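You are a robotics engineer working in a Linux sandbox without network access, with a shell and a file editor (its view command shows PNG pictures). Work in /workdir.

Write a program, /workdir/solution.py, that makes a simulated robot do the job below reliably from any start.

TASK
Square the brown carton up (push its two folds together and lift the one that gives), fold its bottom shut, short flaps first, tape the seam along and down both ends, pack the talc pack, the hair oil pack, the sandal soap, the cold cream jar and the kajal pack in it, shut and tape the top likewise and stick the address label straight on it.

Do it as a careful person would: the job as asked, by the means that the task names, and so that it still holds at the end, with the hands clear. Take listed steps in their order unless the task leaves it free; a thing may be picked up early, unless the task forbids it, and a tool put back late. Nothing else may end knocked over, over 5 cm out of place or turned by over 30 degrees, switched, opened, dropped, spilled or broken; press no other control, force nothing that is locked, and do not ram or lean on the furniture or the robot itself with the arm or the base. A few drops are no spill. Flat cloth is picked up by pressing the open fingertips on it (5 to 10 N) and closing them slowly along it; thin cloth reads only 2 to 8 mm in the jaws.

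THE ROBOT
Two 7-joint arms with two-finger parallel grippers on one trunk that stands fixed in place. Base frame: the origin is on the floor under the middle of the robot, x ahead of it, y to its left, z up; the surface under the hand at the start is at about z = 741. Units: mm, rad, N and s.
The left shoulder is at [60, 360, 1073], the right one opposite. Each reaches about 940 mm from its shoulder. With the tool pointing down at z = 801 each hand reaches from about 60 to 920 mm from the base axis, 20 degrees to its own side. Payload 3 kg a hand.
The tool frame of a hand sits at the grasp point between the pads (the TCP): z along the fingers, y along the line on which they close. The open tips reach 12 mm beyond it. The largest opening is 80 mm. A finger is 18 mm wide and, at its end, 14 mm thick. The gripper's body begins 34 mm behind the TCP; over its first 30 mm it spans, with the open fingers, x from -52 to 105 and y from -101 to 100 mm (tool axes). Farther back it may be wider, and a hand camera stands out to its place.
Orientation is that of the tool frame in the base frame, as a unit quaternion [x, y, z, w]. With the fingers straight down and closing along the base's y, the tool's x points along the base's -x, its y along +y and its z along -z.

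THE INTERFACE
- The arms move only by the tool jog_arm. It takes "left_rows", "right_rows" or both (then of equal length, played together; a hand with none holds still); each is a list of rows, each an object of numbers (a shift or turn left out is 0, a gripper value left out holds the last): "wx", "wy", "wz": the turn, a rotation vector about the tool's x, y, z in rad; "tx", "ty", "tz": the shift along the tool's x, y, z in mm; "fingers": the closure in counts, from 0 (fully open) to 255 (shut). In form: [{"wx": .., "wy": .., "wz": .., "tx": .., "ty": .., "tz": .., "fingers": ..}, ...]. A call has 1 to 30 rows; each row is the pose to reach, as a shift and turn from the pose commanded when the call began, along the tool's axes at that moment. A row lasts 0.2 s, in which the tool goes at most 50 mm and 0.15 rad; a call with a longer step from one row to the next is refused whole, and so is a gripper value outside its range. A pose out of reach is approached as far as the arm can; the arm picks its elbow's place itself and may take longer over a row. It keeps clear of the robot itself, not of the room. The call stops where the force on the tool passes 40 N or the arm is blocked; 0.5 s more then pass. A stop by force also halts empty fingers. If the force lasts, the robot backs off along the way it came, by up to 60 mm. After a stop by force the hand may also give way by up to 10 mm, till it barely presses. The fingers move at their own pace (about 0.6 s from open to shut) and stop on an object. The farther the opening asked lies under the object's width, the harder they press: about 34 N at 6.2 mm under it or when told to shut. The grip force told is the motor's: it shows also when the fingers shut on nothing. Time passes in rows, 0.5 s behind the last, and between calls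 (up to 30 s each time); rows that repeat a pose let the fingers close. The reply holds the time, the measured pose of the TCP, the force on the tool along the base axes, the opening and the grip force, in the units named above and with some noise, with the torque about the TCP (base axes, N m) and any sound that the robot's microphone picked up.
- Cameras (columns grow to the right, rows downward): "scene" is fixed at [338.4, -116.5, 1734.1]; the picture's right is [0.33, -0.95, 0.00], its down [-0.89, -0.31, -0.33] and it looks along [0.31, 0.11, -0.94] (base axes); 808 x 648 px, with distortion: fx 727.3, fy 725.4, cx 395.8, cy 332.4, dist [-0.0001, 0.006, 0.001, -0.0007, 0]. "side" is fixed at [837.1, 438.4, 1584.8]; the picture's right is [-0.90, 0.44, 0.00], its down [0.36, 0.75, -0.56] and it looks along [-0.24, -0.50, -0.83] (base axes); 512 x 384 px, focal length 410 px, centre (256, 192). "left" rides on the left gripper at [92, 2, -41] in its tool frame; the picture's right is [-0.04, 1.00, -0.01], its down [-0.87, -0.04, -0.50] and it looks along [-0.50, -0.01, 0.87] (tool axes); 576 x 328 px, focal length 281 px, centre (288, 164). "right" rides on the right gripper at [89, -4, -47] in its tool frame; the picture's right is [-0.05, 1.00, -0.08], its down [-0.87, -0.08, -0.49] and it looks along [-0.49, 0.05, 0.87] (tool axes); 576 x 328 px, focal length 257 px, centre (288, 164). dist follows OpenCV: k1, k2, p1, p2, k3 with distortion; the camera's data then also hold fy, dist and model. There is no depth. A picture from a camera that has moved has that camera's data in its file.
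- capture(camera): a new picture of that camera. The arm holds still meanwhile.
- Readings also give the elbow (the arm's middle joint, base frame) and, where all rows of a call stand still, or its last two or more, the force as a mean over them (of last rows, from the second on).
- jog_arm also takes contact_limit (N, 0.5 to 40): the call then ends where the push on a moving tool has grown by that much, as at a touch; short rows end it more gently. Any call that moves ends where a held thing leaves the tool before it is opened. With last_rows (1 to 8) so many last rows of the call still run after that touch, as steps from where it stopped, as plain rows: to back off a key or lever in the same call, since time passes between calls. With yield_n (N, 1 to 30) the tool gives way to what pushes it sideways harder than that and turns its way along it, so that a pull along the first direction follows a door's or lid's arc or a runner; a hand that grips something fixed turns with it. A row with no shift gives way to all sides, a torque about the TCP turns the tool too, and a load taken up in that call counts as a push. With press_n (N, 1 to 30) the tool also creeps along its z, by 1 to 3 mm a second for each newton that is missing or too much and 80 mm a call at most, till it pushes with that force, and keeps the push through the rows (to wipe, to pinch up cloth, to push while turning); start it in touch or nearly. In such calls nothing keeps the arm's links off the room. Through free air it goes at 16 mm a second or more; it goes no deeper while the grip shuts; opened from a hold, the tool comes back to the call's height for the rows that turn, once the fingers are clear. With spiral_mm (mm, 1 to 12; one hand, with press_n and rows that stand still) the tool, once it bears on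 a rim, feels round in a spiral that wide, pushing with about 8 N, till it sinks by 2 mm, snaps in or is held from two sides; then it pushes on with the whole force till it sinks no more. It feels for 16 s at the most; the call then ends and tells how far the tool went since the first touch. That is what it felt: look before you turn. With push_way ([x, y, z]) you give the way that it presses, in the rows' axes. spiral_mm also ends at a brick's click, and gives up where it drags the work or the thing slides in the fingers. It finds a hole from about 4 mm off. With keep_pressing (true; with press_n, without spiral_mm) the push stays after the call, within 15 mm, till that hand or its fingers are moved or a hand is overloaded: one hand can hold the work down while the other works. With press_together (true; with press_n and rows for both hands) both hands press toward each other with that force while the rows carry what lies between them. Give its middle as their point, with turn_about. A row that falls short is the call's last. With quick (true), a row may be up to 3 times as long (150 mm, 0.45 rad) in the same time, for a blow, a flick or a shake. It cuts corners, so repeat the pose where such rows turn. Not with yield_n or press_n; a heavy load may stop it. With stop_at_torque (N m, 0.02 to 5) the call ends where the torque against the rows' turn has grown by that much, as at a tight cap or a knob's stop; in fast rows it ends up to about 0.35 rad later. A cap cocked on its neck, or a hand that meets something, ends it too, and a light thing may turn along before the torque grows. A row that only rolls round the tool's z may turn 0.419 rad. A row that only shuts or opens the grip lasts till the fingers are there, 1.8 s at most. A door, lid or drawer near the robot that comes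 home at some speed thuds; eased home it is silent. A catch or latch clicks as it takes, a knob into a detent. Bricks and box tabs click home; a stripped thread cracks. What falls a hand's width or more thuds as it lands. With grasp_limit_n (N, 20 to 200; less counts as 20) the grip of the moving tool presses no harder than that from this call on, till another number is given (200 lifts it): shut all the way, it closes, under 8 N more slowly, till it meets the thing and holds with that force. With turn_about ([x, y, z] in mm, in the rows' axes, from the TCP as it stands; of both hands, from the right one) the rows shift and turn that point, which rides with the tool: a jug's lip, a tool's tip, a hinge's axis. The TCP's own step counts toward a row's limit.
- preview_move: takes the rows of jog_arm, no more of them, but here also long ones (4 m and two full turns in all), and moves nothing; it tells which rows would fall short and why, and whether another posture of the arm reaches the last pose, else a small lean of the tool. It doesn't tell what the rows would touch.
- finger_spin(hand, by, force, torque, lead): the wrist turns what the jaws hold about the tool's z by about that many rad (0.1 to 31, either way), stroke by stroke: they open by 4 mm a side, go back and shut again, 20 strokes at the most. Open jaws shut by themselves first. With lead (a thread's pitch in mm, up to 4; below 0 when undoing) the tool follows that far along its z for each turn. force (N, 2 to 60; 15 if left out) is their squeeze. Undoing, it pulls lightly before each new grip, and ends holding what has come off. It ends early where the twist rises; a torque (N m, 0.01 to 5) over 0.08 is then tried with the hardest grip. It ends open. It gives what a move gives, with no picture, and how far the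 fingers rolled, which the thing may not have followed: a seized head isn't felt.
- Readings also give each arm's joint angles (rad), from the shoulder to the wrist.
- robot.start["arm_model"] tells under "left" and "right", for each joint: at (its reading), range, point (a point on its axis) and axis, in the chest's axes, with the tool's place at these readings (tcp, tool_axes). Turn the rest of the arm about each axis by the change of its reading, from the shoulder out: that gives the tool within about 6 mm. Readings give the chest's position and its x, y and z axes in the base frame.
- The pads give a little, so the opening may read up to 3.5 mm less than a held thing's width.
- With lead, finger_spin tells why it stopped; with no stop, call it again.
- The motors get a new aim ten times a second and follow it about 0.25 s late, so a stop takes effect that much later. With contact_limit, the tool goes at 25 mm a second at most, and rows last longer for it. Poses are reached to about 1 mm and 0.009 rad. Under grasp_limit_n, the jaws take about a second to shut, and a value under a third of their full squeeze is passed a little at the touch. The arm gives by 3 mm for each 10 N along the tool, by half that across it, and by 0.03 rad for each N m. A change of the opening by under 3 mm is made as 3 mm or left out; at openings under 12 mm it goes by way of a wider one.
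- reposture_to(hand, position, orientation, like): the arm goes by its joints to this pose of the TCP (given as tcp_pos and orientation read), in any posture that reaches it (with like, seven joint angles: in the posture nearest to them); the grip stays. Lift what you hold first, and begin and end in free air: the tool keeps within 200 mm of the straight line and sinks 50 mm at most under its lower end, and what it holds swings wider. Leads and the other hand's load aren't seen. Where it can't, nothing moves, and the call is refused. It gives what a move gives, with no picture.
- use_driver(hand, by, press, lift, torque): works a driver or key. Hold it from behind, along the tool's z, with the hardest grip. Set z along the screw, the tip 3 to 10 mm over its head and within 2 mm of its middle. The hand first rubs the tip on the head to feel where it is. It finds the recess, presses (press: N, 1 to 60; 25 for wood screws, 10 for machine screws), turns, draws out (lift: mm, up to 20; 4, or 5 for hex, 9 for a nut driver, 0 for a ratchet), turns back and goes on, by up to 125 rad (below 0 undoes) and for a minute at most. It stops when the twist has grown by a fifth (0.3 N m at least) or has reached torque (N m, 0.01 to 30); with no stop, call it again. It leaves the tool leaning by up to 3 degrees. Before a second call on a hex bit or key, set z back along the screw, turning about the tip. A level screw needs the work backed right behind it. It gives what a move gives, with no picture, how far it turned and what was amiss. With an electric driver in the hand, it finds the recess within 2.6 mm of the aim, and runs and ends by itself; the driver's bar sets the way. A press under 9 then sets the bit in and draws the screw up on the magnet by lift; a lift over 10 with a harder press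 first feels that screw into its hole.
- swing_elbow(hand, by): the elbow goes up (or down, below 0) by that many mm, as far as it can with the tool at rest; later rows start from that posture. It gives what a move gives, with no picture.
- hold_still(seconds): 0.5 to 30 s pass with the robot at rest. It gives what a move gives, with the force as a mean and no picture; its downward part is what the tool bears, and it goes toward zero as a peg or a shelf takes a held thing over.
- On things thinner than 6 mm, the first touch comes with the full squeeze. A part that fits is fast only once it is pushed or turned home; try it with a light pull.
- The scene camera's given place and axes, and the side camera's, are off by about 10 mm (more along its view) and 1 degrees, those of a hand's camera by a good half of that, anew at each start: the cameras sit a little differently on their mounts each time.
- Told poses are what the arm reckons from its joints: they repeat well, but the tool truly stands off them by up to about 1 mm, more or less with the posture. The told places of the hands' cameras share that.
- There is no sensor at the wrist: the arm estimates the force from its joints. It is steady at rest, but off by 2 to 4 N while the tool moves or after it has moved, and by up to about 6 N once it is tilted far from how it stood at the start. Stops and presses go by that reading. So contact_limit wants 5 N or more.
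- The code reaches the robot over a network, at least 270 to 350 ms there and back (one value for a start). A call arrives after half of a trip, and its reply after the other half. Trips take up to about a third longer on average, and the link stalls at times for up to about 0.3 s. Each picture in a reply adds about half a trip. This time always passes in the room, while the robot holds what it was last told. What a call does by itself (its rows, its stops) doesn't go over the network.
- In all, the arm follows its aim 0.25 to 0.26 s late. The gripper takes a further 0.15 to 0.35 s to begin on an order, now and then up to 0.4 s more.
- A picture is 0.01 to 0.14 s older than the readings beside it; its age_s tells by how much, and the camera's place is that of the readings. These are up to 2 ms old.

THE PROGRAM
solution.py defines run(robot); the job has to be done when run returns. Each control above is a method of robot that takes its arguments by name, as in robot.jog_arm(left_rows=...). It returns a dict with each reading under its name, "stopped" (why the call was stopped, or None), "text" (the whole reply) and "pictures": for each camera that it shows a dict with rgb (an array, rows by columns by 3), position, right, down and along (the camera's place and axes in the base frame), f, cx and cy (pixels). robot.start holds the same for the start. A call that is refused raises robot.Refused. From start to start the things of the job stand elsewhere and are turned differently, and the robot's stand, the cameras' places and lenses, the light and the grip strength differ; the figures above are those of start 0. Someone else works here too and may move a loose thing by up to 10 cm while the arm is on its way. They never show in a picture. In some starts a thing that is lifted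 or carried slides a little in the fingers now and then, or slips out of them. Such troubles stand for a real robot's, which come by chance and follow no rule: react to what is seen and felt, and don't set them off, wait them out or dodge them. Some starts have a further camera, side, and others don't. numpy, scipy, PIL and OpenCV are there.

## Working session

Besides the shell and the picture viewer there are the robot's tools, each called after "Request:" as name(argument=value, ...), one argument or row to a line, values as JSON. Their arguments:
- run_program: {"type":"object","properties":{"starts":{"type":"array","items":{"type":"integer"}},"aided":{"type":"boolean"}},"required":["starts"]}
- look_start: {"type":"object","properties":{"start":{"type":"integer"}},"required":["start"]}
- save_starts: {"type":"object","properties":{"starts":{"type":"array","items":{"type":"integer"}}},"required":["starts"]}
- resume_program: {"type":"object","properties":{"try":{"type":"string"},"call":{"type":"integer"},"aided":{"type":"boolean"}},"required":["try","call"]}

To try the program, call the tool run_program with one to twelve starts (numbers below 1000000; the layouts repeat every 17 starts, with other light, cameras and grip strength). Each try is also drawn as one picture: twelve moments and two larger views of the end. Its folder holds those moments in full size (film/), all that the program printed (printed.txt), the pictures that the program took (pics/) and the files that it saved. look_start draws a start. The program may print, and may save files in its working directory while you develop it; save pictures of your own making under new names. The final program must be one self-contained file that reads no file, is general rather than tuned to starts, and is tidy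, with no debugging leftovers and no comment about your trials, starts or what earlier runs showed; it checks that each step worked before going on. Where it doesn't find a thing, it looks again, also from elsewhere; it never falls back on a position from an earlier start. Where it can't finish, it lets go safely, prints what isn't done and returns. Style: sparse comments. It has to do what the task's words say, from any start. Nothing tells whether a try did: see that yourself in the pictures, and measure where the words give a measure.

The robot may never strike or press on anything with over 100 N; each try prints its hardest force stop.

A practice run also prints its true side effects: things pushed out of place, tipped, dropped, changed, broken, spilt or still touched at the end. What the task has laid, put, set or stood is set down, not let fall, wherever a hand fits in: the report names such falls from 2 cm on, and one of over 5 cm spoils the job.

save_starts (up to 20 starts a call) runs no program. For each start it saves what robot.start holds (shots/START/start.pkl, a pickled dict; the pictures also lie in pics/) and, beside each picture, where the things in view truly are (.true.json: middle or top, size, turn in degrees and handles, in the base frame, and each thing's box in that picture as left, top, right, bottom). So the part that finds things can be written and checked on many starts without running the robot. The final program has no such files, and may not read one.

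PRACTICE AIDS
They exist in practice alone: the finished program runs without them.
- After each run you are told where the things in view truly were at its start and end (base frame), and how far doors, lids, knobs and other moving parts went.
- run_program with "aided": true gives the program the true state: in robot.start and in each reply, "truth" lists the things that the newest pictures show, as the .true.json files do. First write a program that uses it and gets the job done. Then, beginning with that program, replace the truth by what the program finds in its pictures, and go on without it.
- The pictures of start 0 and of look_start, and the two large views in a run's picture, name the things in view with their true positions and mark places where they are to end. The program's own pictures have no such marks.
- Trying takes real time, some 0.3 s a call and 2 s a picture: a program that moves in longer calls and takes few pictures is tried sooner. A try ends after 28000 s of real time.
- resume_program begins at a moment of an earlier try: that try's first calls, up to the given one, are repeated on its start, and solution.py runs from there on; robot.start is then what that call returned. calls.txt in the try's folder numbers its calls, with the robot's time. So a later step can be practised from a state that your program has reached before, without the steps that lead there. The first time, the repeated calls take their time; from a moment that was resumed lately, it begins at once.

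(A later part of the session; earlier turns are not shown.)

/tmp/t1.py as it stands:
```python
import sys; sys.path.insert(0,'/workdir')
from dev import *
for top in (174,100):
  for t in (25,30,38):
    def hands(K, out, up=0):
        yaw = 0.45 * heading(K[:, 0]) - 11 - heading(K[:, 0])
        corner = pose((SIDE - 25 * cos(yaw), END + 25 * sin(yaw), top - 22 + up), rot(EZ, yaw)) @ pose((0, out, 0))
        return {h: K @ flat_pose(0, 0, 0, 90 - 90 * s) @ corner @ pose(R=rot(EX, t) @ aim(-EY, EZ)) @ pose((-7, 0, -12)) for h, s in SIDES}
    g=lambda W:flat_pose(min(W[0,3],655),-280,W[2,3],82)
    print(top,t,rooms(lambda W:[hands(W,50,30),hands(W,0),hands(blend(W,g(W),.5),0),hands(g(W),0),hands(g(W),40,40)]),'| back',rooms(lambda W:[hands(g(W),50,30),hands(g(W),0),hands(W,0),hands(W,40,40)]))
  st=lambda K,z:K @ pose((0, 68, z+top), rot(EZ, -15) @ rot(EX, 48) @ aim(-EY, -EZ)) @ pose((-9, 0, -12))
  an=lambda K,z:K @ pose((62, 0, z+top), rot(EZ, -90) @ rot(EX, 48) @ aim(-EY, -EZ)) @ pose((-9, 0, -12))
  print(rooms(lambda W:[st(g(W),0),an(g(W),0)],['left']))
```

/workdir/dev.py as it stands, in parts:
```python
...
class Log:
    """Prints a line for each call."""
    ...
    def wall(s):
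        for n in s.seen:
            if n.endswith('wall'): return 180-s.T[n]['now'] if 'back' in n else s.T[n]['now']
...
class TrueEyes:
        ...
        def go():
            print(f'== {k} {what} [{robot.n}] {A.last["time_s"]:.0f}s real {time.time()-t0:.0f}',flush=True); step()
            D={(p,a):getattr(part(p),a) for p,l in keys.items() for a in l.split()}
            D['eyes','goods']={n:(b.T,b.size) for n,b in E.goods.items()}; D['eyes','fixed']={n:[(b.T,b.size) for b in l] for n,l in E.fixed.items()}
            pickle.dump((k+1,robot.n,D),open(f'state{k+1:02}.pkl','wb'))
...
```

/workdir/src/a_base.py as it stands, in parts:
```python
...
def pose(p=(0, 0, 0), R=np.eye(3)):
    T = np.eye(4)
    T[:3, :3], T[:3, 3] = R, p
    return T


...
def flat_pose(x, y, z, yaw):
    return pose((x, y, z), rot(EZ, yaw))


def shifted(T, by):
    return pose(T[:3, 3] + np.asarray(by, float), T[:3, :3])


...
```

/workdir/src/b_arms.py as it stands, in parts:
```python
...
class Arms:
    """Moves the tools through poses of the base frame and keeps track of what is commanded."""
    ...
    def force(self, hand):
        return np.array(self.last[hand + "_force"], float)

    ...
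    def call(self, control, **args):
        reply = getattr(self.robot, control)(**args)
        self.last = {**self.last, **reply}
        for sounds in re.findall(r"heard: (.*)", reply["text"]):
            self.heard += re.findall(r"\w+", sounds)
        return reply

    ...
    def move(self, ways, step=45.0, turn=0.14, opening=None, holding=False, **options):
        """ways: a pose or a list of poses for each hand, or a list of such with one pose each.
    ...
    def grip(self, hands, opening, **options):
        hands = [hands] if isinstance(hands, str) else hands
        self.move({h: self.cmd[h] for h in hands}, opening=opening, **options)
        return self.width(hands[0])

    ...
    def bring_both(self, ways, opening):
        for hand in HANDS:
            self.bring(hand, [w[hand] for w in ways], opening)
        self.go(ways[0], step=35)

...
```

```bash
cd /workdir; cat dev.py; cat exp/t1.py; cat solution.py; nproc; free -g
```

```text
import glob, time, pickle, os, json
for _f in sorted(glob.glob('/workdir/src/*.py')):
    exec(compile(open(_f).read(), _f, 'exec'))
np.set_printoptions(precision=1, suppress=True, linewidth=200)
STD = ('stops so far','taken','time_s','left_','right_','chest','left joints','right joints')
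def extra(r):
    return ' | '.join(l for l in r['text'].split('\n') if not l.startswith(STD)).replace('the force on the tool changed by as much as was asked; the commanded pose now lies on the row\'s line, as far along as the tool got','touch')
class Log:
    """Prints a line for each call."""
    def __init__(s, robot, quiet=False):
        s.r = robot; s.start = robot.start;
        if 'arm_model' not in s.start: s.start = {**s.start, 'arm_model': pickle.load(open('/workdir/shots/0/start.pkl','rb'))['arm_model']}
        if 'left_tcp_pos' not in s.start: s.start = {**s.start, **robot.hold_still(seconds=0.5)}
        s.Refused = robot.Refused; s.n = 0; s.T = {}; s.quiet = quiet; s.trace=None; s.frame=np.eye(4)
        s.note(robot.start)
    def note(s, r):
        s.seen = [t['name'] for t in r.get('truth') or []]
        for t in r.get('truth') or []: s.T[t['name']] = t
    def __getattr__(s, name):
        f = getattr(s.r, name)
        def g(**k):
            r = f(**k); s.n += 1; s.note(r)
            hs = [h for h in HANDS if h+'_rows' in k or k.get('hand') == h] or ([] if name == 'capture' else HANDS)
            if s.trace and name!='capture' and s.trace[0]<=s.n<=s.trace[1]: s.line(r)
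            if s.quiet==2 or s.quiet and extra(r) in ('','heard: rip'): return r
            if name == 'preview_move': print(f'  [{s.n}] preview', r['text']); return r
            print(f"  [{s.n}] {r.get('time_s')} {name} {k.get('camera','')}", *[f"{h[0].upper()} {np.array(r[h+'_tcp_pos'])} F{np.array(r[h+'_force'])} w{r[h+'_grip_width']}" for h in hs], 'STOP' if r['stopped'] else '', extra(r), flush=True)
            return r
        return g
    def line(s, r):
        B,a,fl=true_box(s); Fi=inv(s.frame); f=lambda v:' '.join(f'{x:.1f}' for x in v)
        o=[f'[{s.n}]']+[f"{h[0].upper()} {f(apply(Fi,r[h+'_tcp_pos']))} F {f(Fi[:3,:3]@r[h+'_force'])} |" for h in HANDS]+[f'a={a:.0f}']
        if B is not None: B=Fi@B; o+=[f(B[:3,3]),f'yaw{heading(B[:3,0]):.0f} xz{deg(np.arcsin(B[2,0])):.0f} zz{deg(np.arcsin(np.clip(B[2,2],-1,1))):.0f}']
        if s.__dict__.get('q'): o+=[' '.join(f'{x:.1f}' for x in r[s.q+'_joint angles'])]
        print(*o,' '.join(f'{k}{v}' for k,v in sorted(fl.items()) if abs(v)>1 and not (k[1]=='b' and v>87)),'STOP' if r['stopped'] else '',*re.findall(r"heard: (.*)", r["text"]),flush=True)
    def wall(s):
        for n in s.seen:
            if n.endswith('wall'): return 180-s.T[n]['now'] if 'back' in n else s.T[n]['now']
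    def carton(s, *more):
        o = []
        for n in s.seen:
            t = s.T[n]
            if 'now' in t: o.append(f"{''.join(w[0] for w in n.split()[2:])}={t['now']:.0f}")
            elif n in ('brown carton',) or 'tape' in n or n in more: o.append(f"[{n} {t.get('centre', t.get('top'))} yaw {t.get('yaw')} tilt {t.get('tilt')} {t.get('handles','')}]")
        print('   truth:', *o)
def load(png):
    d = json.load(open(png[:-4]+'.json')); d['rgb'] = cv2.imread(png)[..., ::-1]
    return View(d, png[:-4].split('_')[-1])
def save(name, rgb): cv2.imwrite(name, np.ascontiguousarray(rgb[..., ::-1]))
def planimg(v, F, x0, x1, y0, y1, s=3, g=20):
    """x to the right, y up"""
    im = cv2.remap(v.rgb, v.project(apply(F,np.stack(np.meshgrid(np.arange(x0, x1, 1/s), np.arange(y1, y0, -1/s),0),-1)[:,:,0])).astype(np.float32),None,cv2.INTER_CUBIC)
    for x in range(int(np.ceil(x0/g))*g, int(x1), g):
        cv2.putText(im, str(x), (int((x-x0)*s)-8, 10), 0, 0.33, (255,255,0), 1)
        for y in range(int(np.ceil(y0/g))*g, int(y1), g):
            cv2.circle(im, (int((x-x0)*s), int((y1-y)*s)), 1, (0,255,255), -1)
    for y in range(int(np.ceil(y0/g))*g, int(y1), g): cv2.putText(im, str(y), (0, int((y1-y)*s)+4), 0, 0.33, (255,255,0), 1)
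    return im
def mount(robot, A, h):
    return inv(pose(robot.start[h+'_tcp_pos'], Rotation.from_quat(robot.start[h+'_orientation']).as_matrix())) @ View(robot.start['pictures'][h]).T
def campose(Tc, at, d, up, dist):
    z = unit(d); dn = -unit(np.array(up)-z*(z@np.array(up)))
    return pose(np.array(at) - z*dist, np.column_stack([np.cross(dn,z),dn,z])) @ inv(Tc)

class Fake:
    Refused=ValueError
    def __init__(s,i): s.start=pickle.load(open(f'/workdir/shots/{i}/start.pkl','rb'))
def truth0(i):
    T={}
    for f in glob.glob(f'/workdir/shots/{(i+17)%34}/pics/*.true.json')+glob.glob(f'/workdir/shots/{i%34}/pics/*.true.json'):
        for t in json.load(open(f))['things']: T[t['name']]=t
    if 'label feeder' not in T:
        l=T['address label']; T['label feeder']=dict(centre=list(apply(flat_pose(*l['centre'],l['yaw']+90),(26,0,-38))),yaw=l['yaw'],size=[120,118,75])
    return T
def postures(C, poses, n=60, seed=0):
    rng=np.random.default_rng(seed); out=[]
    for _ in range(n):
        q=rng.uniform(C.low*.7,C.high*.7); q[0]*=.6; q[2]*=.7
        q,m=C.solve(poses[0],q,60)
        if m>1: continue
        for k in range(8): q,m=C.solve(poses[0],q)
        qe,room=C.follow(q,poses)
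        out.append((room,q,qe,C.forward(q)[1][3],C.forward(qe)[1][3]))
    return sorted(out,key=lambda o:-o[0])
def repo(A,h,poses):
    o=[o for o in postures(A.chain[h],poses,40) if min(o[3][2],o[4][2])>1090]
    q0=A.joints(h)
    o.sort(key=lambda o:-min(o[0],.4)+.03*np.abs(o[1]-q0).sum())
    T=poses[0]
    r=A.call('reposture_to',hand=h,position=T[:3,3].tolist(),orientation=Rotation.from_matrix(T[:3,:3]).as_quat().tolist(),like=o[0][1].tolist())
    A.cmd[h]=T
    print('   posture',round(o[0][0],2),o[0][1],'got',A.joints(h))
def repo(A,h,poses,zmin=1090,n=40):
    C=A.chain[h]
    o=[o for o in postures(C,poses,n) if min(o[3][2],o[4][2])>zmin]
    q0=A.joints(h)
    o.sort(key=lambda o:-min(o[0],.4)+.03*np.abs(o[1]-q0).sum())
    goto_q(A,h,o[0][1],poses[0])
    print('   posture',round(o[0][0],2),o[0][1],'got',A.joints(h))
def goto_q(A,h,q1,T1,depth=0):
    C=A.chain[h]
    try:
        A.call('reposture_to',hand=h,position=T1[:3,3].tolist(),orientation=Rotation.from_matrix(T1[:3,:3]).as_quat().tolist(),like=q1.tolist())
        A.cmd[h]=T1
    except A.robot.Refused as e:
        print('   refused',depth,e)
        if depth>2: raise
        qm=(A.joints(h)+q1)/2
        Tm=C.forward(qm)[0]; print('   mid was at',Tm[:3,3])
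        Tm[:3,3]=(A.cmd[h][:3,3]+T1[:3,3])/2+(0,0,40)
        qm,miss=C.solve(Tm,qm,40)
        goto_q(A,h,qm,C.forward(qm)[0],depth+1); goto_q(A,h,q1,T1,depth+1)
def true_box(robot):
    """Frame at the middle of the tube: x to the left wall, y front to back, z bottom to top; wall angle; flap angles."""
    T={n:robot.T[n] for n in robot.seen}; a=robot.wall()
    if a is None: a=getattr(robot,'_a',90) if '_a' in robot.__dict__ else 90
    robot.__dict__['_a']=a
    d=np.array([-np.cos(rad(a)),np.sin(rad(a)),0]); n=np.array([d[1],-d[0],0])
    C={'front':-75*d-2*EY,'back':75*d+2*EY,'left':110*EX+2*n,'right':-110*EX-2*n}
    N={'front':-EY,'back':EY,'left':n,'right':-n}
    P,Q,fl=[],[],{}
    for w,c in C.items():
        t=T.get('brown carton' if w=='front' else f'brown carton {w} wall')
        if t: P.append(c);Q.append(t['centre'])
        for e,s in (('top',1),('bottom',-1)):
            t=T.get(f'brown carton {w} {e} flap')
            if t:
                p=c+s*EZ*(48 if w in('front','back') else 44); P+=[p,p+38*(s*EZ*np.cos(rad(t['now']))-N[w]*np.sin(rad(t['now'])))]; Q+=[t['pivot'],t['centre']]; fl[w[0]+e[0]]=round(t['now'])
    if len(P)<3: return None,a,fl
    P,Q=np.array(P),np.array(Q); R=Rotation.align_vectors(Q-Q.mean(0),P-P.mean(0))[0].as_matrix()
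    return pose(Q.mean(0)-R@P.mean(0),R),a,fl
def say(robot,A,*w):
    B,a,fl=true_box(robot)
    print(*w,'L',A.force('left'),'R',A.force('right'),f'a={a:.0f}',*(() if B is None else (B[:3,3].round().astype(int),f'yaw{heading(B[:3,0]):.0f} xz{deg(np.arcsin(B[2,0])):.0f} zz{deg(np.arcsin(B[2,2])):.0f}')),' '.join(f'{k}{v}' for k,v in sorted(fl.items()) if v),flush=True)

class TrueEyes:
    """Stands in for the vision while the moves are worked out."""
    def __init__(s, arms): s.arms=arms; s.r=arms.robot; s.table=s.r.T['brown carton']['foot_top_z'][0] if 'brown carton' in s.r.T else None
    def stock(s,i):
        T=truth0(i); s.goods={n:s.block(T[n]) for n in GOODS}
        s.fixed={'feeder':[s.block(T['label feeder']),Block(s.block(T['address label']).T,(80,118,77))]}
    def block(s,t): return Block(flat_pose(*t['centre'][:2],s.table,t['yaw']),t['size'])
    def on_table(s,P): return P[:,0].min()>570 and P[:,1].max()<300 and P[:,0].max()<900
    def good(s,name,hand):
        s.arms.call('capture',camera=hand); b=s.block(s.r.T[name]); was=s.goods[name]
        y=heading(was.T[:,0]); b.T=flat_pose(*b.T[:3,3],y if name==JAR else y+wrap(heading(b.T[:,0])-y,180))
        print('   good',name,hand,b.T[:2,3],round(heading(b.T[:,0])),s.r.n); s.goods[name]=b; return b
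    def flat(s):
        A=s.arms
        if A.cmd['right'][2,3]<900: A.go({'right':shifted(A.cmd['right'],(0,0,230))})
        A.call('capture',camera='right')
        if 'brown carton' not in s.r.seen: A.call('capture',camera='side')
        t=s.r.T['brown carton']; F=flat_pose(*t['centre'][:2],s.table,t['yaw']+90)@pose((0,-75,0)); print('flat',F[:2,3],round(heading(F[:,0]))); return F
    def gun(s,near):
        A=s.arms
        A.bring('right',[pose((660,-600,s.table+320),DOWN)] if near is None else [pose((min(near[0,3]-70,700),near[1,3],s.table+320),DOWN)]); A.call('capture',camera='right')
        if 'red tape gun' not in s.r.seen: print('gun not seen',s.r.seen); return near
        t=s.r.T['red tape gun']; print('gun',t['handles'][0],t['yaw']); return flat_pose(*t['handles'][0],t['yaw'])
    def box(s,near,*w):
        s.arms.call('capture',camera='scene'); B,a,fl=true_box(s.r)
        K=flat_pose(*B[:2,3],s.table,heading(near[:,0])+wrap(heading(B[:,0])-heading(near[:,1]),180)); o=inv(near)@K
        print(*w,f'[{s.r.n}] a={a:.0f} yaw {heading(K[:,0]):.0f} off',o[:2,3],round(heading(o[:,0]),1),*[f'{k}{v}' for k,v in sorted(fl.items()) if abs(v)>1 and not (k[1]=='b' and v>87)]); return K

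def rooms(make, hands=HANDS, Ws=((635,-280,748),(680,-280,730)), w=8):
    A=Arms(Fake(0)); o=[]
    for h in hands:
        for W in Ws:
            way=make(flat_pose(*W,w)); way=[x[h] if isinstance(x,dict) else x for x in way]
            q,r=A.chain[h].posture([A.above(h,way[0])]+way,A.joints(h)); o.append(f'{h[0]}{r:.2f}(q7 {q[6]:.1f})')
    return ' '.join(o)

def hand_views(run): return [load(f) for f in sorted(glob.glob(run+'/pics/*.png')) if f[:-4].split('_')[-1] in HANDS]
def overlay(v, fit, numbers, z=3, like=None, half=None, base=None):
    parts=fit.parts(numbers); w,n=fit.rim(v,parts); px=v.project(w@np.vstack(parts))
    im=v.rgb if like is None else np.dstack([np.nan_to_num(like*255,nan=c) for c in (0,0,120)]).astype(np.uint8)
    im=cv2.resize(im,None,fx=z,fy=z,interpolation=cv2.INTER_CUBIC) if base is None else base
    for p in px: cv2.circle(im,tuple(np.int32(((p+.5)*z-.5)*16)),12 if z>1 else 6,(0,255,255),-1,shift=4)
    if half:
        c=np.int32(np.clip(v.project(np.vstack(parts)).mean(0),half,np.array([576,328])-half)*z); im=im[c[1]-half*z:c[1]+half*z,c[0]-half*z:c[0]+half*z]
    return im
def prepared(run, n=99):
    V=hand_views(run)[:n]; off=calibrate(V); E=Eyes(None)
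    for v in V: v.T=v.T@off[v.hand]; v.clear[240:,100:220]=False; v.clear[240:,380:500]=False
    for h in HANDS:
        c=E.table_colour([v for v in V if v.hand==h])
        for v in V:
            if v.hand==h: v.log-=c
    return E,V
def prepared(run):
    V=hand_views(run)[2:13]; E=Eyes(None)
    for v in V: v.clear[240:,100:220]=False; v.clear[240:,380:500]=False
    E.adjust(V); return E,V
def sees(v,p): return np.isfinite(sample(v.log,v.project(np.array([[p]],float)))).all()

def debug_run(robot, state=None, first=None, last=99, prep=None):
    """state: pickle saved after a step of an earlier try (resume at that call)."""
    robot=Log(robot,1); J=Job(robot); E=J.eyes; A=J.arms; acc=E.accept
    def err(a,b,p=360): o=inv(b)@a; return f'e({o[0,3]:.1f} {o[1,3]:.1f} {wrap(heading(o[:,0]),p):.1f})'
    def accept(w,fits,least):
        n,q=max(fits,key=lambda f:f[1]); T=flat_pose(*n[:4]); o=''; S={k:robot.T[k] for k in robot.seen}
        try:
            if w=='carton':
                B,a,fl=true_box(robot); o=err(T,flat_pose(*B[:3,3],heading(B[:,0])-90),180)+f' a{a:.0f} '+' '.join(f'{k}{v}' for k,v in sorted(fl.items()) if abs(v)>1 and not (k[1]=='b' and v>87))
            elif w=='flat carton': t=S['brown carton']; o=err(T,flat_pose(*t['centre'],t['yaw']+90)@pose((0,-75,0)))+f" dz{n[2]-t['foot_top_z'][0]:.1f}"
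            elif w=='tape gun': t=S['red tape gun']; o=err(T,flat_pose(*t['handles'][0],t['yaw']))
            elif 'label' in w: t=robot.T['address label']; o=err(T,flat_pose(*t['centre'],t['yaw']+90))
            else: t=robot.T[w]; o=err(T,flat_pose(*t['centre'],t['yaw']),180 if w!=JAR else .01)
        except Exception: pass
        print(f'   [{robot.n}] see {w}',*[f'{v:.0f}' for v in n[[0,1,3]]],n[4:].round().astype(int),f'q{100*q:.0f}',o,flush=True)
        return acc(w,fits,least)
    E.accept=accept
    keys=dict(eyes='colours offset tone rim top goods fixed table',carton='K top flaps',gun='G home',arms='high',self='label bench')
    part=lambda p:J if p=='self' else getattr(J,p); k0=0
    if state:
        k0,robot.n,D=pickle.load(open(state,'rb'))
        for (p,a),v in D.items():
            if a=='goods': E.goods.update({n:Block(*b) for n,b in v.items()})
            elif a=='fixed': E.fixed.update({n:[Block(*b) for b in l] for n,l in v.items()})
            else: setattr(part(p),a,v)
    if prep: prep(J,robot)
    t0=time.time()
    def saved(k,step,what):
        def go():
            print(f'== {k} {what} [{robot.n}] {A.last["time_s"]:.0f}s real {time.time()-t0:.0f}',flush=True); step()
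            D={(p,a):getattr(part(p),a) for p,l in keys.items() for a in l.split()}
            D['eyes','goods']={n:(b.T,b.size) for n,b in E.goods.items()}; D['eyes','fixed']={n:[(b.T,b.size) for b in l] for n,l in E.fixed.items()}
            pickle.dump((k+1,robot.n,D),open(f'state{k+1:02}.pkl','wb'))
        return go
    steps=[(w,saved(k,s,w)) for k,(w,s) in enumerate(J.steps())][k0 if first is None else first:last+1]
    if hasattr(J,'run'): J.steps=lambda:steps; J.run()
    else:
        for w,s in steps: s()
    print('END',A.last['time_s'],round(time.time()-t0))
class Tee:
    def __init__(s): s.f=open('log.txt','w'); s.L=''
    def write(s,t): s.f.write(t); s.L+=t
    def flush(s): s.f.flush()
def quiet_run(robot,tail=4,**k):
    import sys,traceback
    out=sys.stdout; sys.stdout=T=Tee()
    try: debug_run(robot,**k)
    except Exception as e: traceback.print_exc(file=T,limit=-3); print('ERR',repr(e))
    finally: T.flush(); sys.stdout=out
    L=T.L.splitlines(); print([l for l in L if l.startswith('==')][-1:],*[l[:200] for l in L[-tail:]],sep='\n')
def restored(run,k):
    _,n,D=pickle.load(open(f'{run}/state{k:02}.pkl','rb')); E=Eyes(None)
    for a in 'colours offset tone rim top table'.split(): setattr(E,a,D.get(('eyes',a),E.colours))
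    E.goods={n:Block(*b) for n,b in D['eyes','goods'].items()}; E.fixed={n:[Block(*b) for b in l] for n,l in D['eyes','fixed'].items()}
    return E,D,n
def pics_before(run,E,n,count=2):
    calls=[int(l.split()[0]) for l in open(run+'/calls.txt') if 'capture' in l]; fs=sorted([f for f in glob.glob(run+'/pics/*.png') if '/000_' not in f],key=lambda f:int(f.split('/')[-1].split('_')[0]))
    fs=[f for f,c in zip(fs,calls[-len(fs):]) if c<=n][-count:]; V=[load(f) for f in fs]
    for v in V: v.T=v.T@E.offset[v.hand]; v.log=v.log-E.tone[v.hand]; v.colours=E.colours[v.hand]
    return V
import sys; sys.path.insert(0,'/workdir')
from dev import *
for run in sum([sorted(glob.glob(a)) for a in sys.argv[1:]],[]):
    i=int(run.split('start')[1])%17; T=truth0(i); tz=T['brown carton']['foot_top_z'][0]
    V=hand_views(run)[2:13]; t=time.time(); E=Eyes(None); Q=[]
    for v in V: v.clear[240:,100:220]=False; v.clear[240:,380:500]=False
    E.look_round=lambda a:V; acc=E.accept
    E.accept=lambda w,f,l:(Q.append('/'.join(f'{100*q:.0f}' for q in sorted([x[1] for x in f])[::-1][:2])),acc(w,f,l))[1]
    L,G,F=E.survey(0); print(run[5:],*[f'{c["card"]:.2f}' for c in E.colours.values()],*Q)
    def err(A,B,p=360): o=inv(B)@A; return f'({o[0,3]:.1f} {o[1,3]:.1f} {wrap(heading(o[:,0]),p):.1f})'
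    l=T['address label']; c=T['brown carton']
    print(f'  z{E.table-tz:.1f}',err(L,flat_pose(*l['centre'],l['yaw']+90)),err(F,flat_pose(*c['centre'],c['yaw']+90)@pose((0,-75,0))),*[err(E.goods[n].T,flat_pose(*T[n]['centre'],T[n]['yaw']),180 if n!=JAR else .01)+str((E.goods[n].size-T[n]['size']).round().astype(int)) for n in GOODS])
import sys; sys.path.insert(0,'/workdir')
from dev import *
def run(robot): quiet_run(robot,1)
2
               total        used        free      shared  buff/cache   available
Mem:               3           0           3           0           0           3
Swap:              0           0           0
```

```bash
cd /workdir; for s in 13 104 113 37; do echo "--- $s"; tail -n 16 runs/077_start$s/log.txt | cut -c1-220; done
```

```text
--- 13
  [85] 170.2 jog_arm  R [ 673.9 -321.5  758.3] F[ 0.2 -0.2  1.4] w79.8 STOP stopped in row 6 (right hand): touch
   [89] see flat carton 692 -320 11 [1] q94 e(-0.9 -1.4 -0.2) dz0.9
  [94] 189.4 jog_arm  L [ 654.2 -116.7  746.3] F[ 0.4 -0.6 -0.3] w60.0 STOP stopped in row 11 (left hand): touch
  [96] 192.9 jog_arm  R [ 721.6 -486.7  756. ] F[ 0.9 -0.8  2.3] w59.8 STOP stopped in row 8 (right hand): touch
  [100] 205.7 jog_arm  L [ 662.  -139.4  746.9] F[-0.7  0.1 -0.9] w60.0 R [ 717.5 -475.   837.8] F[ 0.4 -1.   2.5] w60.0 STOP stopped in row 6 (left hand): the force on the tool passed its limit at 40 N (the readings are
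Traceback (most recent call last):
  File "/workdir/src/i_job.py", line 43, in square
    carton.square(bench @ pose((0, -120, 0)))
    ~~~~~~~~~~~~~^^^^^^^^^^^^^^^^^^^^^^^^^^^^
  File "/workdir/src/e_carton.py", line 108, in square
    arms.go([rising(a) for a in range(30, 91, 5)], step=6)
    ~~~~~~~^^^^^^^^^^^^^^^^^^^^^^^^^^^^^^^^^^^^^^^^^^^^^^^
  File "/workdir/src/b_arms.py", line 87, in go
    raise Failed("a move was stopped: " + why)
dev.Failed: a move was stopped: stopped in row 6 (left hand): the force on the tool passed its limit at 40 N (the readings are from after the stop); the commanded pose is now the measured one
ERR Failed('a move was stopped: stopped in row 6 (left hand): the force on the tool passed its limit at 40 N (the readings are from after the stop); the commanded pose is now the measured one')
--- 104
   [61] see flat carton 665 -275 9 [1] q92 e(-3.3 2.9 -0.2) dz-0.4
   [63] see flat carton 665 -275 9 [1] q92 e(-3.3 2.9 -0.3) dz-0.4
  [68] 138.0 jog_arm  L [632.6 -71.7 743.8] F[-1.9  0.5 -0.3] w59.8 STOP stopped in row 12 (left hand): touch
  [70] 141.5 jog_arm  R [ 691.4 -443.3  752.6] F[-0.4  1.7  2.3] w59.8 STOP stopped in row 9 (right hand): touch
  [77] 169.8 jog_arm  L [638.8 -84.  743.7] F[-0.5  1.3  1.1] w60.1 R [ 687.9 -425.8  820.4] F[ 0.7 -0.7  1. ] w60.5 STOP stopped in row 4 (left hand): the force on the tool passed its limit at 40 N (the readings are fro
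Traceback (most recent call last):
  File "/workdir/src/i_job.py", line 43, in square
    carton.square(bench @ pose((0, -120, 0)))
    ~~~~~~~~~~~~~^^^^^^^^^^^^^^^^^^^^^^^^^^^^
  File "/workdir/src/e_carton.py", line 108, in square
    arms.go([rising(a) for a in range(30, 91, 5)], step=6)
    ~~~~~~~^^^^^^^^^^^^^^^^^^^^^^^^^^^^^^^^^^^^^^^^^^^^^^^
  File "/workdir/src/b_arms.py", line 87, in go
    raise Failed("a move was stopped: " + why)
dev.Failed: a move was stopped: stopped in row 4 (left hand): the force on the tool passed its limit at 40 N (the readings are from after the stop); the commanded pose is now the measured one
ERR Failed('a move was stopped: stopped in row 4 (left hand): the force on the tool passed its limit at 40 N (the readings are from after the stop); the commanded pose is now the measured one')
--- 113
   [60] see flat carton 667 -318 8 [0] q90 e(-0.0 -0.1 -0.5) dz-0.2
   [62] see flat carton 668 -318 8 [0] q91 e(0.3 0.1 -0.5) dz-0.2
  [67] 134.7 jog_arm  L [ 640.7 -115.6  746.7] F[-1.7  2.2  0.6] w59.9 STOP stopped in row 15 (left hand): touch
  [69] 138.2 jog_arm  R [ 687.7 -488.2  756. ] F[-2.5  0.3  0. ] w59.9 STOP stopped in row 8 (right hand): touch
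  [73] 150.6 jog_arm  L [ 647.3 -133.   747. ] F[-1.3  4.8  1.5] w59.9 R [ 688.5 -474.7  836.7] F[-1.2 -3.  -1.5] w60.5 STOP stopped in row 6 (left hand): the force on the tool passed its limit at 40 N (the readings are 
Traceback (most recent call last):
  File "/workdir/src/i_job.py", line 43, in square
    carton.square(bench @ pose((0, -120, 0)))
    ~~~~~~~~~~~~~^^^^^^^^^^^^^^^^^^^^^^^^^^^^
  File "/workdir/src/e_carton.py", line 108, in square
    arms.go([rising(a) for a in range(30, 91, 5)], step=6)
    ~~~~~~~^^^^^^^^^^^^^^^^^^^^^^^^^^^^^^^^^^^^^^^^^^^^^^^
  File "/workdir/src/b_arms.py", line 87, in go
    raise Failed("a move was stopped: " + why)
dev.Failed: a move was stopped: stopped in row 6 (left hand): the force on the tool passed its limit at 40 N (the readings are from after the stop); the commanded pose is now the measured one
ERR Failed('a move was stopped: stopped in row 6 (left hand): the force on the tool passed its limit at 40 N (the readings are from after the stop); the commanded pose is now the measured one')
--- 37
   [82] see talc pack 763 -42 99 [101  51  29] q100 e(0.0 0.5 0.3)
   [93] see flat carton 665 -311 6 [0] q94 e(-1.2 -0.4 -0.5) dz0.8
  [98] 216.4 jog_arm  L [ 639.3 -107.4  759.3] F[ 1.  -0.8  0.2] w60.2 STOP stopped in row 14 (left hand): touch
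  [100] 221.3 jog_arm  R [ 684.3 -480.   768.9] F[-0.6 -0.5  1.6] w60.0 STOP stopped in row 15 (right hand): touch
  [104] 233.7 jog_arm  L [ 646.9 -120.5  759.3] F[-2.   3.  -0.2] w60.2 R [ 681.8 -464.6  839.6] F[ 0.6 -1.8  1.2] w60.2 STOP stopped in row 4 (left hand): the force on the tool passed its limit at 40 N (the readings are
Traceback (most recent call last):
  File "/workdir/src/i_job.py", line 43, in square
    carton.square(bench @ pose((0, -120, 0)))
    ~~~~~~~~~~~~~^^^^^^^^^^^^^^^^^^^^^^^^^^^^
  File "/workdir/src/e_carton.py", line 108, in square
    arms.go([rising(a) for a in range(30, 91, 5)], step=6)
    ~~~~~~~^^^^^^^^^^^^^^^^^^^^^^^^^^^^^^^^^^^^^^^^^^^^^^^
  File "/workdir/src/b_arms.py", line 87, in go
    raise Failed("a move was stopped: " + why)
dev.Failed: a move was stopped: stopped in row 4 (left hand): the force on the tool passed its limit at 40 N (the readings are from after the stop); the commanded pose is now the measured one
ERR Failed('a move was stopped: stopped in row 4 (left hand): the force on the tool passed its limit at 40 N (the readings are from after the stop); the commanded pose is now the measured one')
```

```bash
cd /workdir; for s in 34 39; do echo "--- $s"; cat runs/077_start$s/log.txt | cut -c1-200; done; ls exp; cat mont.py
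```

```text
--- 34
== 0 look over the table [0] 0s real 0
   [32] see address label 822 179 -5 [0] q94 e(0.4 0.9 -0.1)
   [32] see tape gun 774 -632 40 [0] q94 
   [32] see talc pack 709 51 20 [103  50  29] q100 e(-0.5 -0.3 -0.3)
   [32] see hair oil pack 851 20 152 [105  34  35] q94 e(-0.2 -1.3 0.5)
   [32] see sandal soap 587 30 -2 [74 48 26] q98 e(-0.3 0.1 -0.2)
   [32] see cold cream jar 589 223 0 [50 47 32] q92 e(-0.1 -0.1 -0.0)
   [32] see kajal pack 626 62 82 [86 24 20] q44 e(-58.8 7.3 -15.7)
Traceback (most recent call last):
  File "/workdir/src/h_eyes.py", line 196, in find_good
    T, size = self.accept(name, fits, 0.55)
              ~~~~~~~~~~~^^^^^^^^^^^^^^^^^^
  File "/workdir/dev.py", line 210, in accept
    return acc(w,fits,least)
  File "/workdir/src/h_eyes.py", line 148, in accept
    raise Unseen(f"the {what} isn't seen")
dev.Unseen: the kajal pack isn't seen
ERR Unseen("the kajal pack isn't seen")
--- 39
== 0 look over the table [0] 0s real 0
   [33] see address label 779 316 10 [1] q89 e(1.6 -0.7 0.3)
   [33] see tape gun 809 313 266 [0] q5 
Traceback (most recent call last):
  File "/workdir/src/h_eyes.py", line 174, in find_gun
    G = self.accept("tape gun", fits, 0.6)[0] @ pose((0, 0, HANDLE_Z))
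        ~~~~~~~~~~~^^^^^^^^^^^^^^^^^^^^^^^
  File "/workdir/dev.py", line 210, in accept
    return acc(w,fits,least)
  File "/workdir/src/h_eyes.py", line 148, in accept
    raise Unseen(f"the {what} isn't seen")
dev.Unseen: the tape gun isn't seen
ERR Unseen("the tape gun isn't seen")
cal.py
cls.py
colstat.py
flaps_ok.py
full.py
layouts.py
packopt.py
plansim.py
showc.py
t1.py
t2.py
import sys,cv2,numpy as np,os
# usage: mont.py out cols scale files...
out,cols,sc=sys.argv[1],int(sys.argv[2]),float(sys.argv[3])
ims=[]
for f in sys.argv[4:]:
    im=cv2.imread(f); im=cv2.resize(im,None,fx=sc,fy=sc,interpolation=cv2.INTER_CUBIC if sc>1 else cv2.INTER_AREA)
    cv2.putText(im,os.path.basename(f),(3,14),0,0.5,(0,255,255),1); ims.append(im)
h=max(i.shape[0] for i in ims); w=max(i.shape[1] for i in ims)
rows=(len(ims)+cols-1)//cols
M=np.zeros((rows*h,cols*w,3),np.uint8)
for k,i in enumerate(ims): M[k//cols*h:k//cols*h+i.shape[0],k%cols*w:k%cols*w+i.shape[1]]=i
cv2.imwrite(out,M)
```

```bash
cd /workdir; grep -n "" runs/077_start113/calls.txt | sed -n 58,74p; grep "== \|see flat" runs/077_start13/log.txt runs/077_start113/log.txt runs/077_start37/log.txt | tail -20; cat > solution.py <<'E'
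import sys; sys.path.insert(0,'/workdir')
from dev import *
def run(robot):
    robot=Log(robot,2); arms=Arms(robot)
    arms.call('capture',camera='right')
    t=robot.T['brown carton']; F=flat_pose(*t['centre'][:2],t['foot_top_z'][0],t['yaw']+90)@pose((0,-75,0)); arms.high=F[2,3]+315
    def left(y,z,lean): return F@pose((0,y,z),rot(EX,-lean)@aim(-EZ,EY))@pose((9,0,-12))
    def right(y,z,lean): return F@pose((0,y,z),rot(EX,lean)@DOWN)@pose((0,30,-12))
    sq=lambda:(arms.force("left")-arms.force("right"))@F[:3,1]/2
    first=True
    for LL,RL in ((12,18),):
        beside=lambda z,zr=None:{'left':left(196,z,LL),'right':right(-196,z+2 if zr is None else zr,RL)}
        if first: arms.bring_both([beside(24)],60); first=False
        arms.go(beside(10),step=5); fl={}
        for h in HANDS:
            arms.move({h:beside(-8)[h]},step=1,contact_limit=6)
            fl[h]=arms.cmd[h][2,3]-beside(0,0)[h][2,3]; arms.go({h:shifted(arms.cmd[h],2*EZ)})
        print('lean',LL,RL,'touch',fl,'geom',18*sin(LL),14*sin(RL))
        for dl in (-1,0.5,2,3.5):
            o=[]
            for dr in (1,2.5,4,5.5,7):
                zl,zr=fl['left']+dl,fl['right']+dr
                at=lambda a:{'left':left(177,zl,LL),'right':right(-35-142*cos(a),zr+142*(sin(a)-sin(2)),RL)}
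                arms.go([beside(zl,zr),at(2)],step=3); s0=sq()
                arms.go([at(4),at(8)],step=2.2); o.append(f'{dr}:{robot.wall():.1f}({s0:.0f},{sq():.0f})')
                arms.go([at(2),beside(zl,zr)],step=5); o[-1]+=f'{robot.wall():.1f}'
            print(dl,*o)
E
```

```text
58:58 115.2 s jog_arm
59:59 116.4 s jog_arm
60:60 116.8 s capture
61:61 118.0 s jog_arm
62:62 118.3 s capture
63:63 123.0 s jog_arm
64:64 125.4 s jog_arm
65:65 128.8 s jog_arm
66:66 130.9 s jog_arm
67:67 134.7 s jog_arm
68:68 135.7 s jog_arm
69:69 138.2 s jog_arm
70:70 139.2 s jog_arm
71:71 142.2 s jog_arm
72:72 148.6 s jog_arm
73:73 150.6 s jog_arm
runs/077_start13/log.txt:   [54] see flat carton 716 -304 15 [0] q94 e(0.6 -1.5 -0.2) dz0.9
runs/077_start13/log.txt:   [61] see flat carton 696 -318 14 [1] q94 e(0.7 -1.7 0.6) dz0.9
runs/077_start13/log.txt:   [75] see flat carton 696 -317 14 [1] q93 e(0.8 -1.5 0.6) dz0.9
runs/077_start13/log.txt:   [82] see flat carton 694 -318 13 [1] q97 e(-0.5 -1.8 0.0) dz0.9
runs/077_start13/log.txt:   [89] see flat carton 692 -320 11 [1] q94 e(-0.9 -1.4 -0.2) dz0.9
runs/077_start113/log.txt:== 0 look over the table [0] 0s real 0
runs/077_start113/log.txt:   [32] see flat carton 751 -260 -12 [0] q94 e(0.6 -0.3 0.1) dz-0.2
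runs/077_start113/log.txt:== 1 lay the tape gun aside [32] 60s real 41
runs/077_start113/log.txt:== 2 square the carton up [43] 86s real 62
runs/077_start113/log.txt:   [46] see flat carton 751 -260 -12 [0] q98 e(0.6 -1.0 0.0) dz-0.2
runs/077_start113/log.txt:   [53] see flat carton 679 -312 3 [0] q96 e(0.5 0.1 0.0) dz-0.2
runs/077_start113/log.txt:   [60] see flat carton 667 -318 8 [0] q90 e(-0.0 -0.1 -0.5) dz-0.2
runs/077_start113/log.txt:   [62] see flat carton 668 -318 8 [0] q91 e(0.3 0.1 -0.5) dz-0.2
runs/077_start37/log.txt:== 0 look over the table [0] 0s real 0
runs/077_start37/log.txt:   [33] see flat carton 682 -253 -9 [1] q94 e(-0.0 -0.6 -0.0) dz0.8
runs/077_start37/log.txt:== 1 lay the tape gun aside [33] 62s real 42
runs/077_start37/log.txt:== 2 square the carton up [44] 90s real 63
runs/077_start37/log.txt:   [47] see flat carton 681 -253 -9 [0] q96 e(-0.7 -1.3 -0.2) dz0.8
runs/077_start37/log.txt:   [54] see flat carton 665 -311 6 [0] q94 e(-1.2 -0.3 -0.5) dz0.8
runs/077_start37/log.txt:   [93] see flat carton 665 -311 6 [0] q94 e(-1.2 -0.4 -0.5) dz0.8
```

Request:
resume_program(
  try="077_start113",
  call=62,
  aided=true,
)

```text
start 113: the program ran to its end; ended at 278 s after 69 calls; force stops 0; side effects: parcel left is still touched; picture: runs/078_start113/film.png
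truly, at the start (base frame, mm): brown carton middle [766.0, -186.0, 735.0], turned -102.0 degrees; talc pack middle [652.0, 193.0, 749.0], turned -105.0 degrees; brown carton inside top [724.0, -178.0, 812.0], turned -102.0 degrees; hair oil pack middle [638.0, 47.0, 752.0], turned -121.0 degrees; sandal soap middle [746.0, 90.0, 748.0], turned -70.0 degrees; cold cream jar middle [760.0, 238.0, 751.0], turned 52.0 degrees; kajal pack middle [826.0, 2.0, 744.0], turned -104.0 degrees; address label middle [865.0, 155.0, 809.0], turned -71.0 degrees; brown carton back bottom flap middle [650.0, -315.0, 745.0], turned to 0.0 degrees (shut 90.0, open 0.0); brown carton right bottom flap middle [647.0, -351.0, 738.0], turned to -0.0 degrees (shut 90.0, open 0.0); brown carton front bottom flap middle [681.0, -169.0, 735.0], turned to 0.0 degrees (shut 90.0, open 0.0); brown carton left bottom flap middle [692.0, -135.0, 742.0], turned to 0.0 degrees (shut 90.0, open 0.0); brown carton back wall middle [735.0, -333.0, 745.0], turned to 178.0 degrees (shut 90.0, open 0.0); brown carton left wall middle [773.0, -152.0, 742.0], turned to 2.0 degrees (shut 90.0, open 0.0); brown carton back top flap middle [819.0, -351.0, 745.0], turned to 0.0 degrees (shut 90.0, open 0.0)
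truly, at the end (base frame, mm): brown carton middle [645.0, -225.0, 735.0], turned -85.0 degrees; talc pack middle [652.0, 193.0, 749.0], turned -105.0 degrees; brown carton inside top [603.0, -229.0, 812.0], turned -85.0 degrees; hair oil pack middle [638.0, 47.0, 752.0], turned -121.0 degrees; sandal soap middle [746.0, 90.0, 748.0], turned -70.0 degrees; cold cream jar middle [760.0, 238.0, 751.0], turned 52.0 degrees; kajal pack middle [826.0, 2.0, 744.0], turned -104.0 degrees; address label middle [865.0, 155.0, 809.0], turned -71.0 degrees; brown carton left wall middle [642.0, -190.0, 742.0], turned to 2.0 degrees (shut 90.0, open 0.0); brown carton right wall middle [660.0, -410.0, 738.0], turned to 2.0 degrees (shut 90.0, open 0.0); brown carton right top flap middle [742.0, -403.0, 738.0], turned to -0.0 degrees (shut 90.0, open 0.0); brown carton left top flap middle [724.0, -184.0, 742.0], turned to 0.0 degrees (shut 90.0, open 0.0); brown carton left bottom flap middle [560.0, -197.0, 742.0], turned to 0.0 degrees (shut 90.0, open 0.0); brown carton back wall middle [657.0, -375.0, 745.0], turned to 178.0 degrees (shut 90.0, open 0.0); brown carton back top flap middle [743.0, -368.0, 745.0], turned to 0.0 degrees (shut 90.0, open 0.0); brown carton right bottom flap middle [578.0, -417.0, 738.0], turned to -0.0 degrees (shut 90.0, open 0.0)
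truly, parts that move: brown carton back bottom flap turns from 90 (shut) to 0 (open) degrees: 0 at the start, 0 to 0 on the way, 0 at the end; brown carton right bottom flap turns from 90 (shut) to 0 (open) degrees: -0 at the start, -0 to -0 on the way, -0 at the end; brown carton front bottom flap turns from 90 (shut) to 0 (open) degrees: 0 at the start, 0 to 0.1 on the way, 0.1 at the end; brown carton left bottom flap turns from 90 (shut) to 0 (open) degrees: 0 at the start, 0 to 0 on the way, 0 at the end; brown carton back wall turns from 90 (shut) to 0 (open) degrees: 178 at the start, 171.4 to 178 on the way, 178 at the end; brown carton left wall turns from 90 (shut) to 0 (open) degrees: 2 at the start, 2 to 8.6 on the way, 2 at the end; brown carton back top flap turns from 90 (shut) to 0 (open) degrees: 0 at the start, 0 to 0 on the way, 0 at the end; brown carton left top flap turns from 90 (shut) to 0 (open) degrees: 0 at the start, 0 to 0 on the way, 0 at the end
lean 12 18 touch {'left': np.float64(3.733434008554241), 'right': np.float64(3.9168119732097466)} geom 3.7424104347196683 4.326237921249263
-1 1:2.0(17,18)2.0 2.5:2.1(15,17)2.0 4:8.2(16,17)2.0 5.5:8.3(14,14)2.0 7:8.5(16,17)2.0
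0.5 1:2.0(16,17)2.0 2.5:2.1(16,18)2.0 4:7.8(16,16)2.0 5.5:8.4(15,15)2.0 7:2.1(14,15)2.0
2 1:2.0(14,15)2.0 2.5:2.1(15,15)2.0 4:7.8(14,14)2.0 5.5:8.2(15,15)2.0 7:8.6(14,15)2.0
3.5 1:2.0(7,8)2.0 2.5:2.0(7,8)2.0 4:2.0(6,7)2.0 5.5:2.0(5,7)2.0 7:2.0(6,6)2.0
```

```bash
cd /workdir; sed -n '/== 2/,/\[94\]/p' runs/077_start13/log.txt | cut -c1-250
```

```text
== 2 square the carton up [44] 92s real 64
   [47] see flat carton 771 -264 12 [0] q95 e(0.6 -1.6 -0.1) dz0.9
  [50] 103.2 jog_arm  R [ 751.7 -267.8  758.4] F[ 1.8 -0.9 -0.3] w80.0 STOP stopped in row 5 (right hand): touch
   [54] see flat carton 716 -304 15 [0] q94 e(0.6 -1.5 -0.2) dz0.9
  [57] 117.0 jog_arm  R [ 695.1 -310.2  758.3] F[0.5 0.  0.1] w80.0 STOP stopped in row 5 (right hand): touch
   [61] see flat carton 696 -318 14 [1] q94 e(0.7 -1.7 0.6) dz0.9
   [64] see kajal pack 748 -18 96 [79 20 19] q92 e(1.0 2.4 0.0)
  [70] 143.4 jog_arm  R [718.7  19.9 752.2] F[0.7 0.3 0.6] w21.6 STOP stopped in row 5 (right hand): touch
   [75] see flat carton 696 -317 14 [1] q93 e(0.8 -1.5 0.6) dz0.9
  [78] 158.1 jog_arm  R [ 676.2 -321.9  758. ] F[ 0.8 -0.5  3. ] w79.8 STOP stopped in row 7 (right hand): touch
   [82] see flat carton 694 -318 13 [1] q97 e(-0.5 -1.8 0.0) dz0.9
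  [85] 170.2 jog_arm  R [ 673.9 -321.5  758.3] F[ 0.2 -0.2  1.4] w79.8 STOP stopped in row 6 (right hand): touch
   [89] see flat carton 692 -320 11 [1] q94 e(-0.9 -1.4 -0.2) dz0.9
  [94] 189.4 jog_arm  L [ 654.2 -116.7  746.3] F[ 0.4 -0.6 -0.3] w60.0 STOP stopped in row 11 (left hand): touch
```

```bash
cd /workdir; cat > solution.py <<'E'
import sys; sys.path.insert(0,'/workdir')
from dev import *
def run(robot):
    robot=Log(robot,2); arms=Arms(robot)
    arms.call('capture',camera='right')
    def true():
        t=robot.T['brown carton']; return flat_pose(*t['centre'][:2],t['foot_top_z'][0],t['yaw']+90)@pose((0,-75,0))
    F=true(); arms.high=F[2,3]+315
    def left(y,z,lean): return F@pose((0,y,z),rot(EX,-lean)@aim(-EZ,EY))@pose((9,0,-12))
    def right(y,z,lean): return F@pose((0,y,z),rot(EX,lean)@DOWN)@pose((0,30,-12))
    sq=lambda:(arms.force("left")-arms.force("right"))@F[:3,1]/2
    first=True
    for LL,RL in ((12,14),):
        beside=lambda z,zr=None:{'left':left(196,z,LL),'right':right(-196,z+2 if zr is None else zr,RL)}
        if first: arms.bring_both([beside(24)],60); first=False
        arms.grip('left',46)
        arms.go(beside(10),step=5); fl={}
        for h in HANDS:
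            arms.move({h:beside(-8)[h]},step=1,contact_limit=6)
            fl[h]=arms.cmd[h][2,3]-beside(0,0)[h][2,3]; arms.go({h:shifted(arms.cmd[h],2*EZ)})
        print('lean',LL,RL,'touch',fl,'geom',18*sin(LL),14*sin(RL))
        for dl in (-1,1,2.5):
            o=[]
            for dr in (2,3.5,5,6.5,8,9.5):
                F=true()
                zl,zr=fl['left']+dl,fl['right']+dr
                at=lambda a,m=0:{'left':left(177-m,zl,LL),'right':right(-35-(142-m)*cos(a),zr+142*(sin(a)-sin(2)),RL)}
                arms.go([beside(zl,zr),at(2),at(6)],step=3); s0=sq(); w0=robot.wall()
                if w0<3: arms.go([at(6,6)],step=2.2)
                o.append(f'{dr}:{w0:.1f}/{robot.wall():.1f}({s0:.0f},{sq():.0f})')
                arms.go([at(2),beside(zl,zr)],step=5)
            print(dl,*o)
E
```

```text
(no output)
```

Request:
resume_program(
  try="077_start113",
  call=62,
  aided=true,
)

```text
start 113: the program ran to its end; ended at 267 s after 59 calls; force stops 0; side effects: the hand isn't clear of parcel; picture: runs/079_start113/film.png
truly, at the start (base frame, mm): brown carton middle [766.0, -186.0, 735.0], turned -102.0 degrees; talc pack middle [652.0, 193.0, 749.0], turned -105.0 degrees; brown carton inside top [724.0, -178.0, 812.0], turned -102.0 degrees; hair oil pack middle [638.0, 47.0, 752.0], turned -121.0 degrees; sandal soap middle [746.0, 90.0, 748.0], turned -70.0 degrees; cold cream jar middle [760.0, 238.0, 751.0], turned 52.0 degrees; kajal pack middle [826.0, 2.0, 744.0], turned -104.0 degrees; address label middle [865.0, 155.0, 809.0], turned -71.0 degrees; brown carton back bottom flap middle [650.0, -315.0, 745.0], turned to 0.0 degrees (shut 90.0, open 0.0); brown carton right bottom flap middle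 [647.0, -351.0, 738.0], turned to -0.0 degrees (shut 90.0, open 0.0); brown carton front bottom flap middle [681.0, -169.0, 735.0], turned to 0.0 degrees (shut 90.0, open 0.0); brown carton left bottom flap middle [692.0, -135.0, 742.0], turned to 0.0 degrees (shut 90.0, open 0.0); brown carton back wall middle [735.0, -333.0, 745.0], turned to 178.0 degrees (shut 90.0, open 0.0); brown carton left wall middle [773.0, -152.0, 742.0], turned to 2.0 degrees (shut 90.0, open 0.0); brown carton back top flap middle [819.0, -351.0, 745.0], turned to 0.0 degrees (shut 90.0, open 0.0)
truly, at the end (base frame, mm): brown carton middle [630.0, -206.0, 735.0], turned -89.0 degrees; talc pack middle [652.0, 193.0, 749.0], turned -105.0 degrees; brown carton inside top [588.0, -206.0, 812.0], turned -89.0 degrees; hair oil pack middle [638.0, 47.0, 752.0], turned -121.0 degrees; sandal soap middle [746.0, 90.0, 748.0], turned -70.0 degrees; cold cream jar middle [760.0, 238.0, 751.0], turned 52.0 degrees; kajal pack middle [826.0, 2.0, 744.0], turned -104.0 degrees; address label middle [865.0, 155.0, 809.0], turned -71.0 degrees; brown carton back wall middle [632.0, -355.0, 745.0], turned to 178.0 degrees (shut 90.0, open 0.0); brown carton left wall middle [629.0, -170.0, 742.0], turned to 2.0 degrees (shut 90.0, open 0.0); brown carton right bottom flap middle [550.0, -392.0, 738.0], turned to -0.0 degrees (shut 90.0, open 0.0); brown carton back top flap middle [719.0, -354.0, 745.0], turned to 0.0 degrees (shut 90.0, open 0.0); brown carton back bottom flap middle [546.0, -357.0, 745.0], turned to 0.0 degrees (shut 90.0, open 0.0); brown carton left top flap middle [712.0, -169.0, 742.0], turned to 0.0 degrees (shut 90.0, open 0.0); brown carton left bottom flap middle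 [547.0, -172.0, 742.0], turned to 0.0 degrees (shut 90.0, open 0.0); brown carton front top flap middle [716.0, -204.0, 735.0], turned to 0.0 degrees (shut 90.0, open 0.0)
truly, parts that move: brown carton back bottom flap turns from 90 (shut) to 0 (open) degrees: 0 at the start, 0 to 0 on the way, 0 at the end; brown carton right bottom flap turns from 90 (shut) to 0 (open) degrees: -0 at the start, -0 to -0 on the way, -0 at the end; brown carton front bottom flap turns from 90 (shut) to 0 (open) degrees: 0 at the start, 0 to 0 on the way, 0 at the end; brown carton left bottom flap turns from 90 (shut) to 0 (open) degrees: 0 at the start, 0 to 0 on the way, 0 at the end; brown carton back wall turns from 90 (shut) to 0 (open) degrees: 178 at the start, 173.2 to 178 on the way, 178 at the end; brown carton left wall turns from 90 (shut) to 0 (open) degrees: 2 at the start, 2 to 6.8 on the way, 2 at the end; brown carton back top flap turns from 90 (shut) to 0 (open) degrees: 0 at the start, 0 to 0 on the way, 0 at the end; brown carton front top flap turns from 90 (shut) to 0 (open) degrees: 0 at the start, 0 to 0 on the way, 0 at the end
lean 12 14 touch {'left': np.float64(3.8334340085542635), 'right': np.float64(2.6987944166979787)} geom 3.7424104347196683 3.386906538395348
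-1 2:2.0/2.0(16,27) 3.5:2.0/6.8(16,26) 5:6.1/6.1(15,15) 6.5:6.2/6.2(14,14) 8:6.3/6.3(15,15) 9.5:2.0/2.0(2,2)
1 2:2.0/2.0(14,25) 3.5:2.1/2.1(16,27) 5:5.9/5.9(13,13) 6.5:6.4/6.4(13,13) 8:2.0/2.0(-0,0) 9.5:2.0/2.0(0,1)
2.5 2:2.0/2.0(6,11) 3.5:2.0/2.0(3,11) 5:2.0/2.1(3,10) 6.5:2.0/2.0(2,3) 8:2.0/2.0(1,2) 9.5:2.0/2.0(2,3)
```

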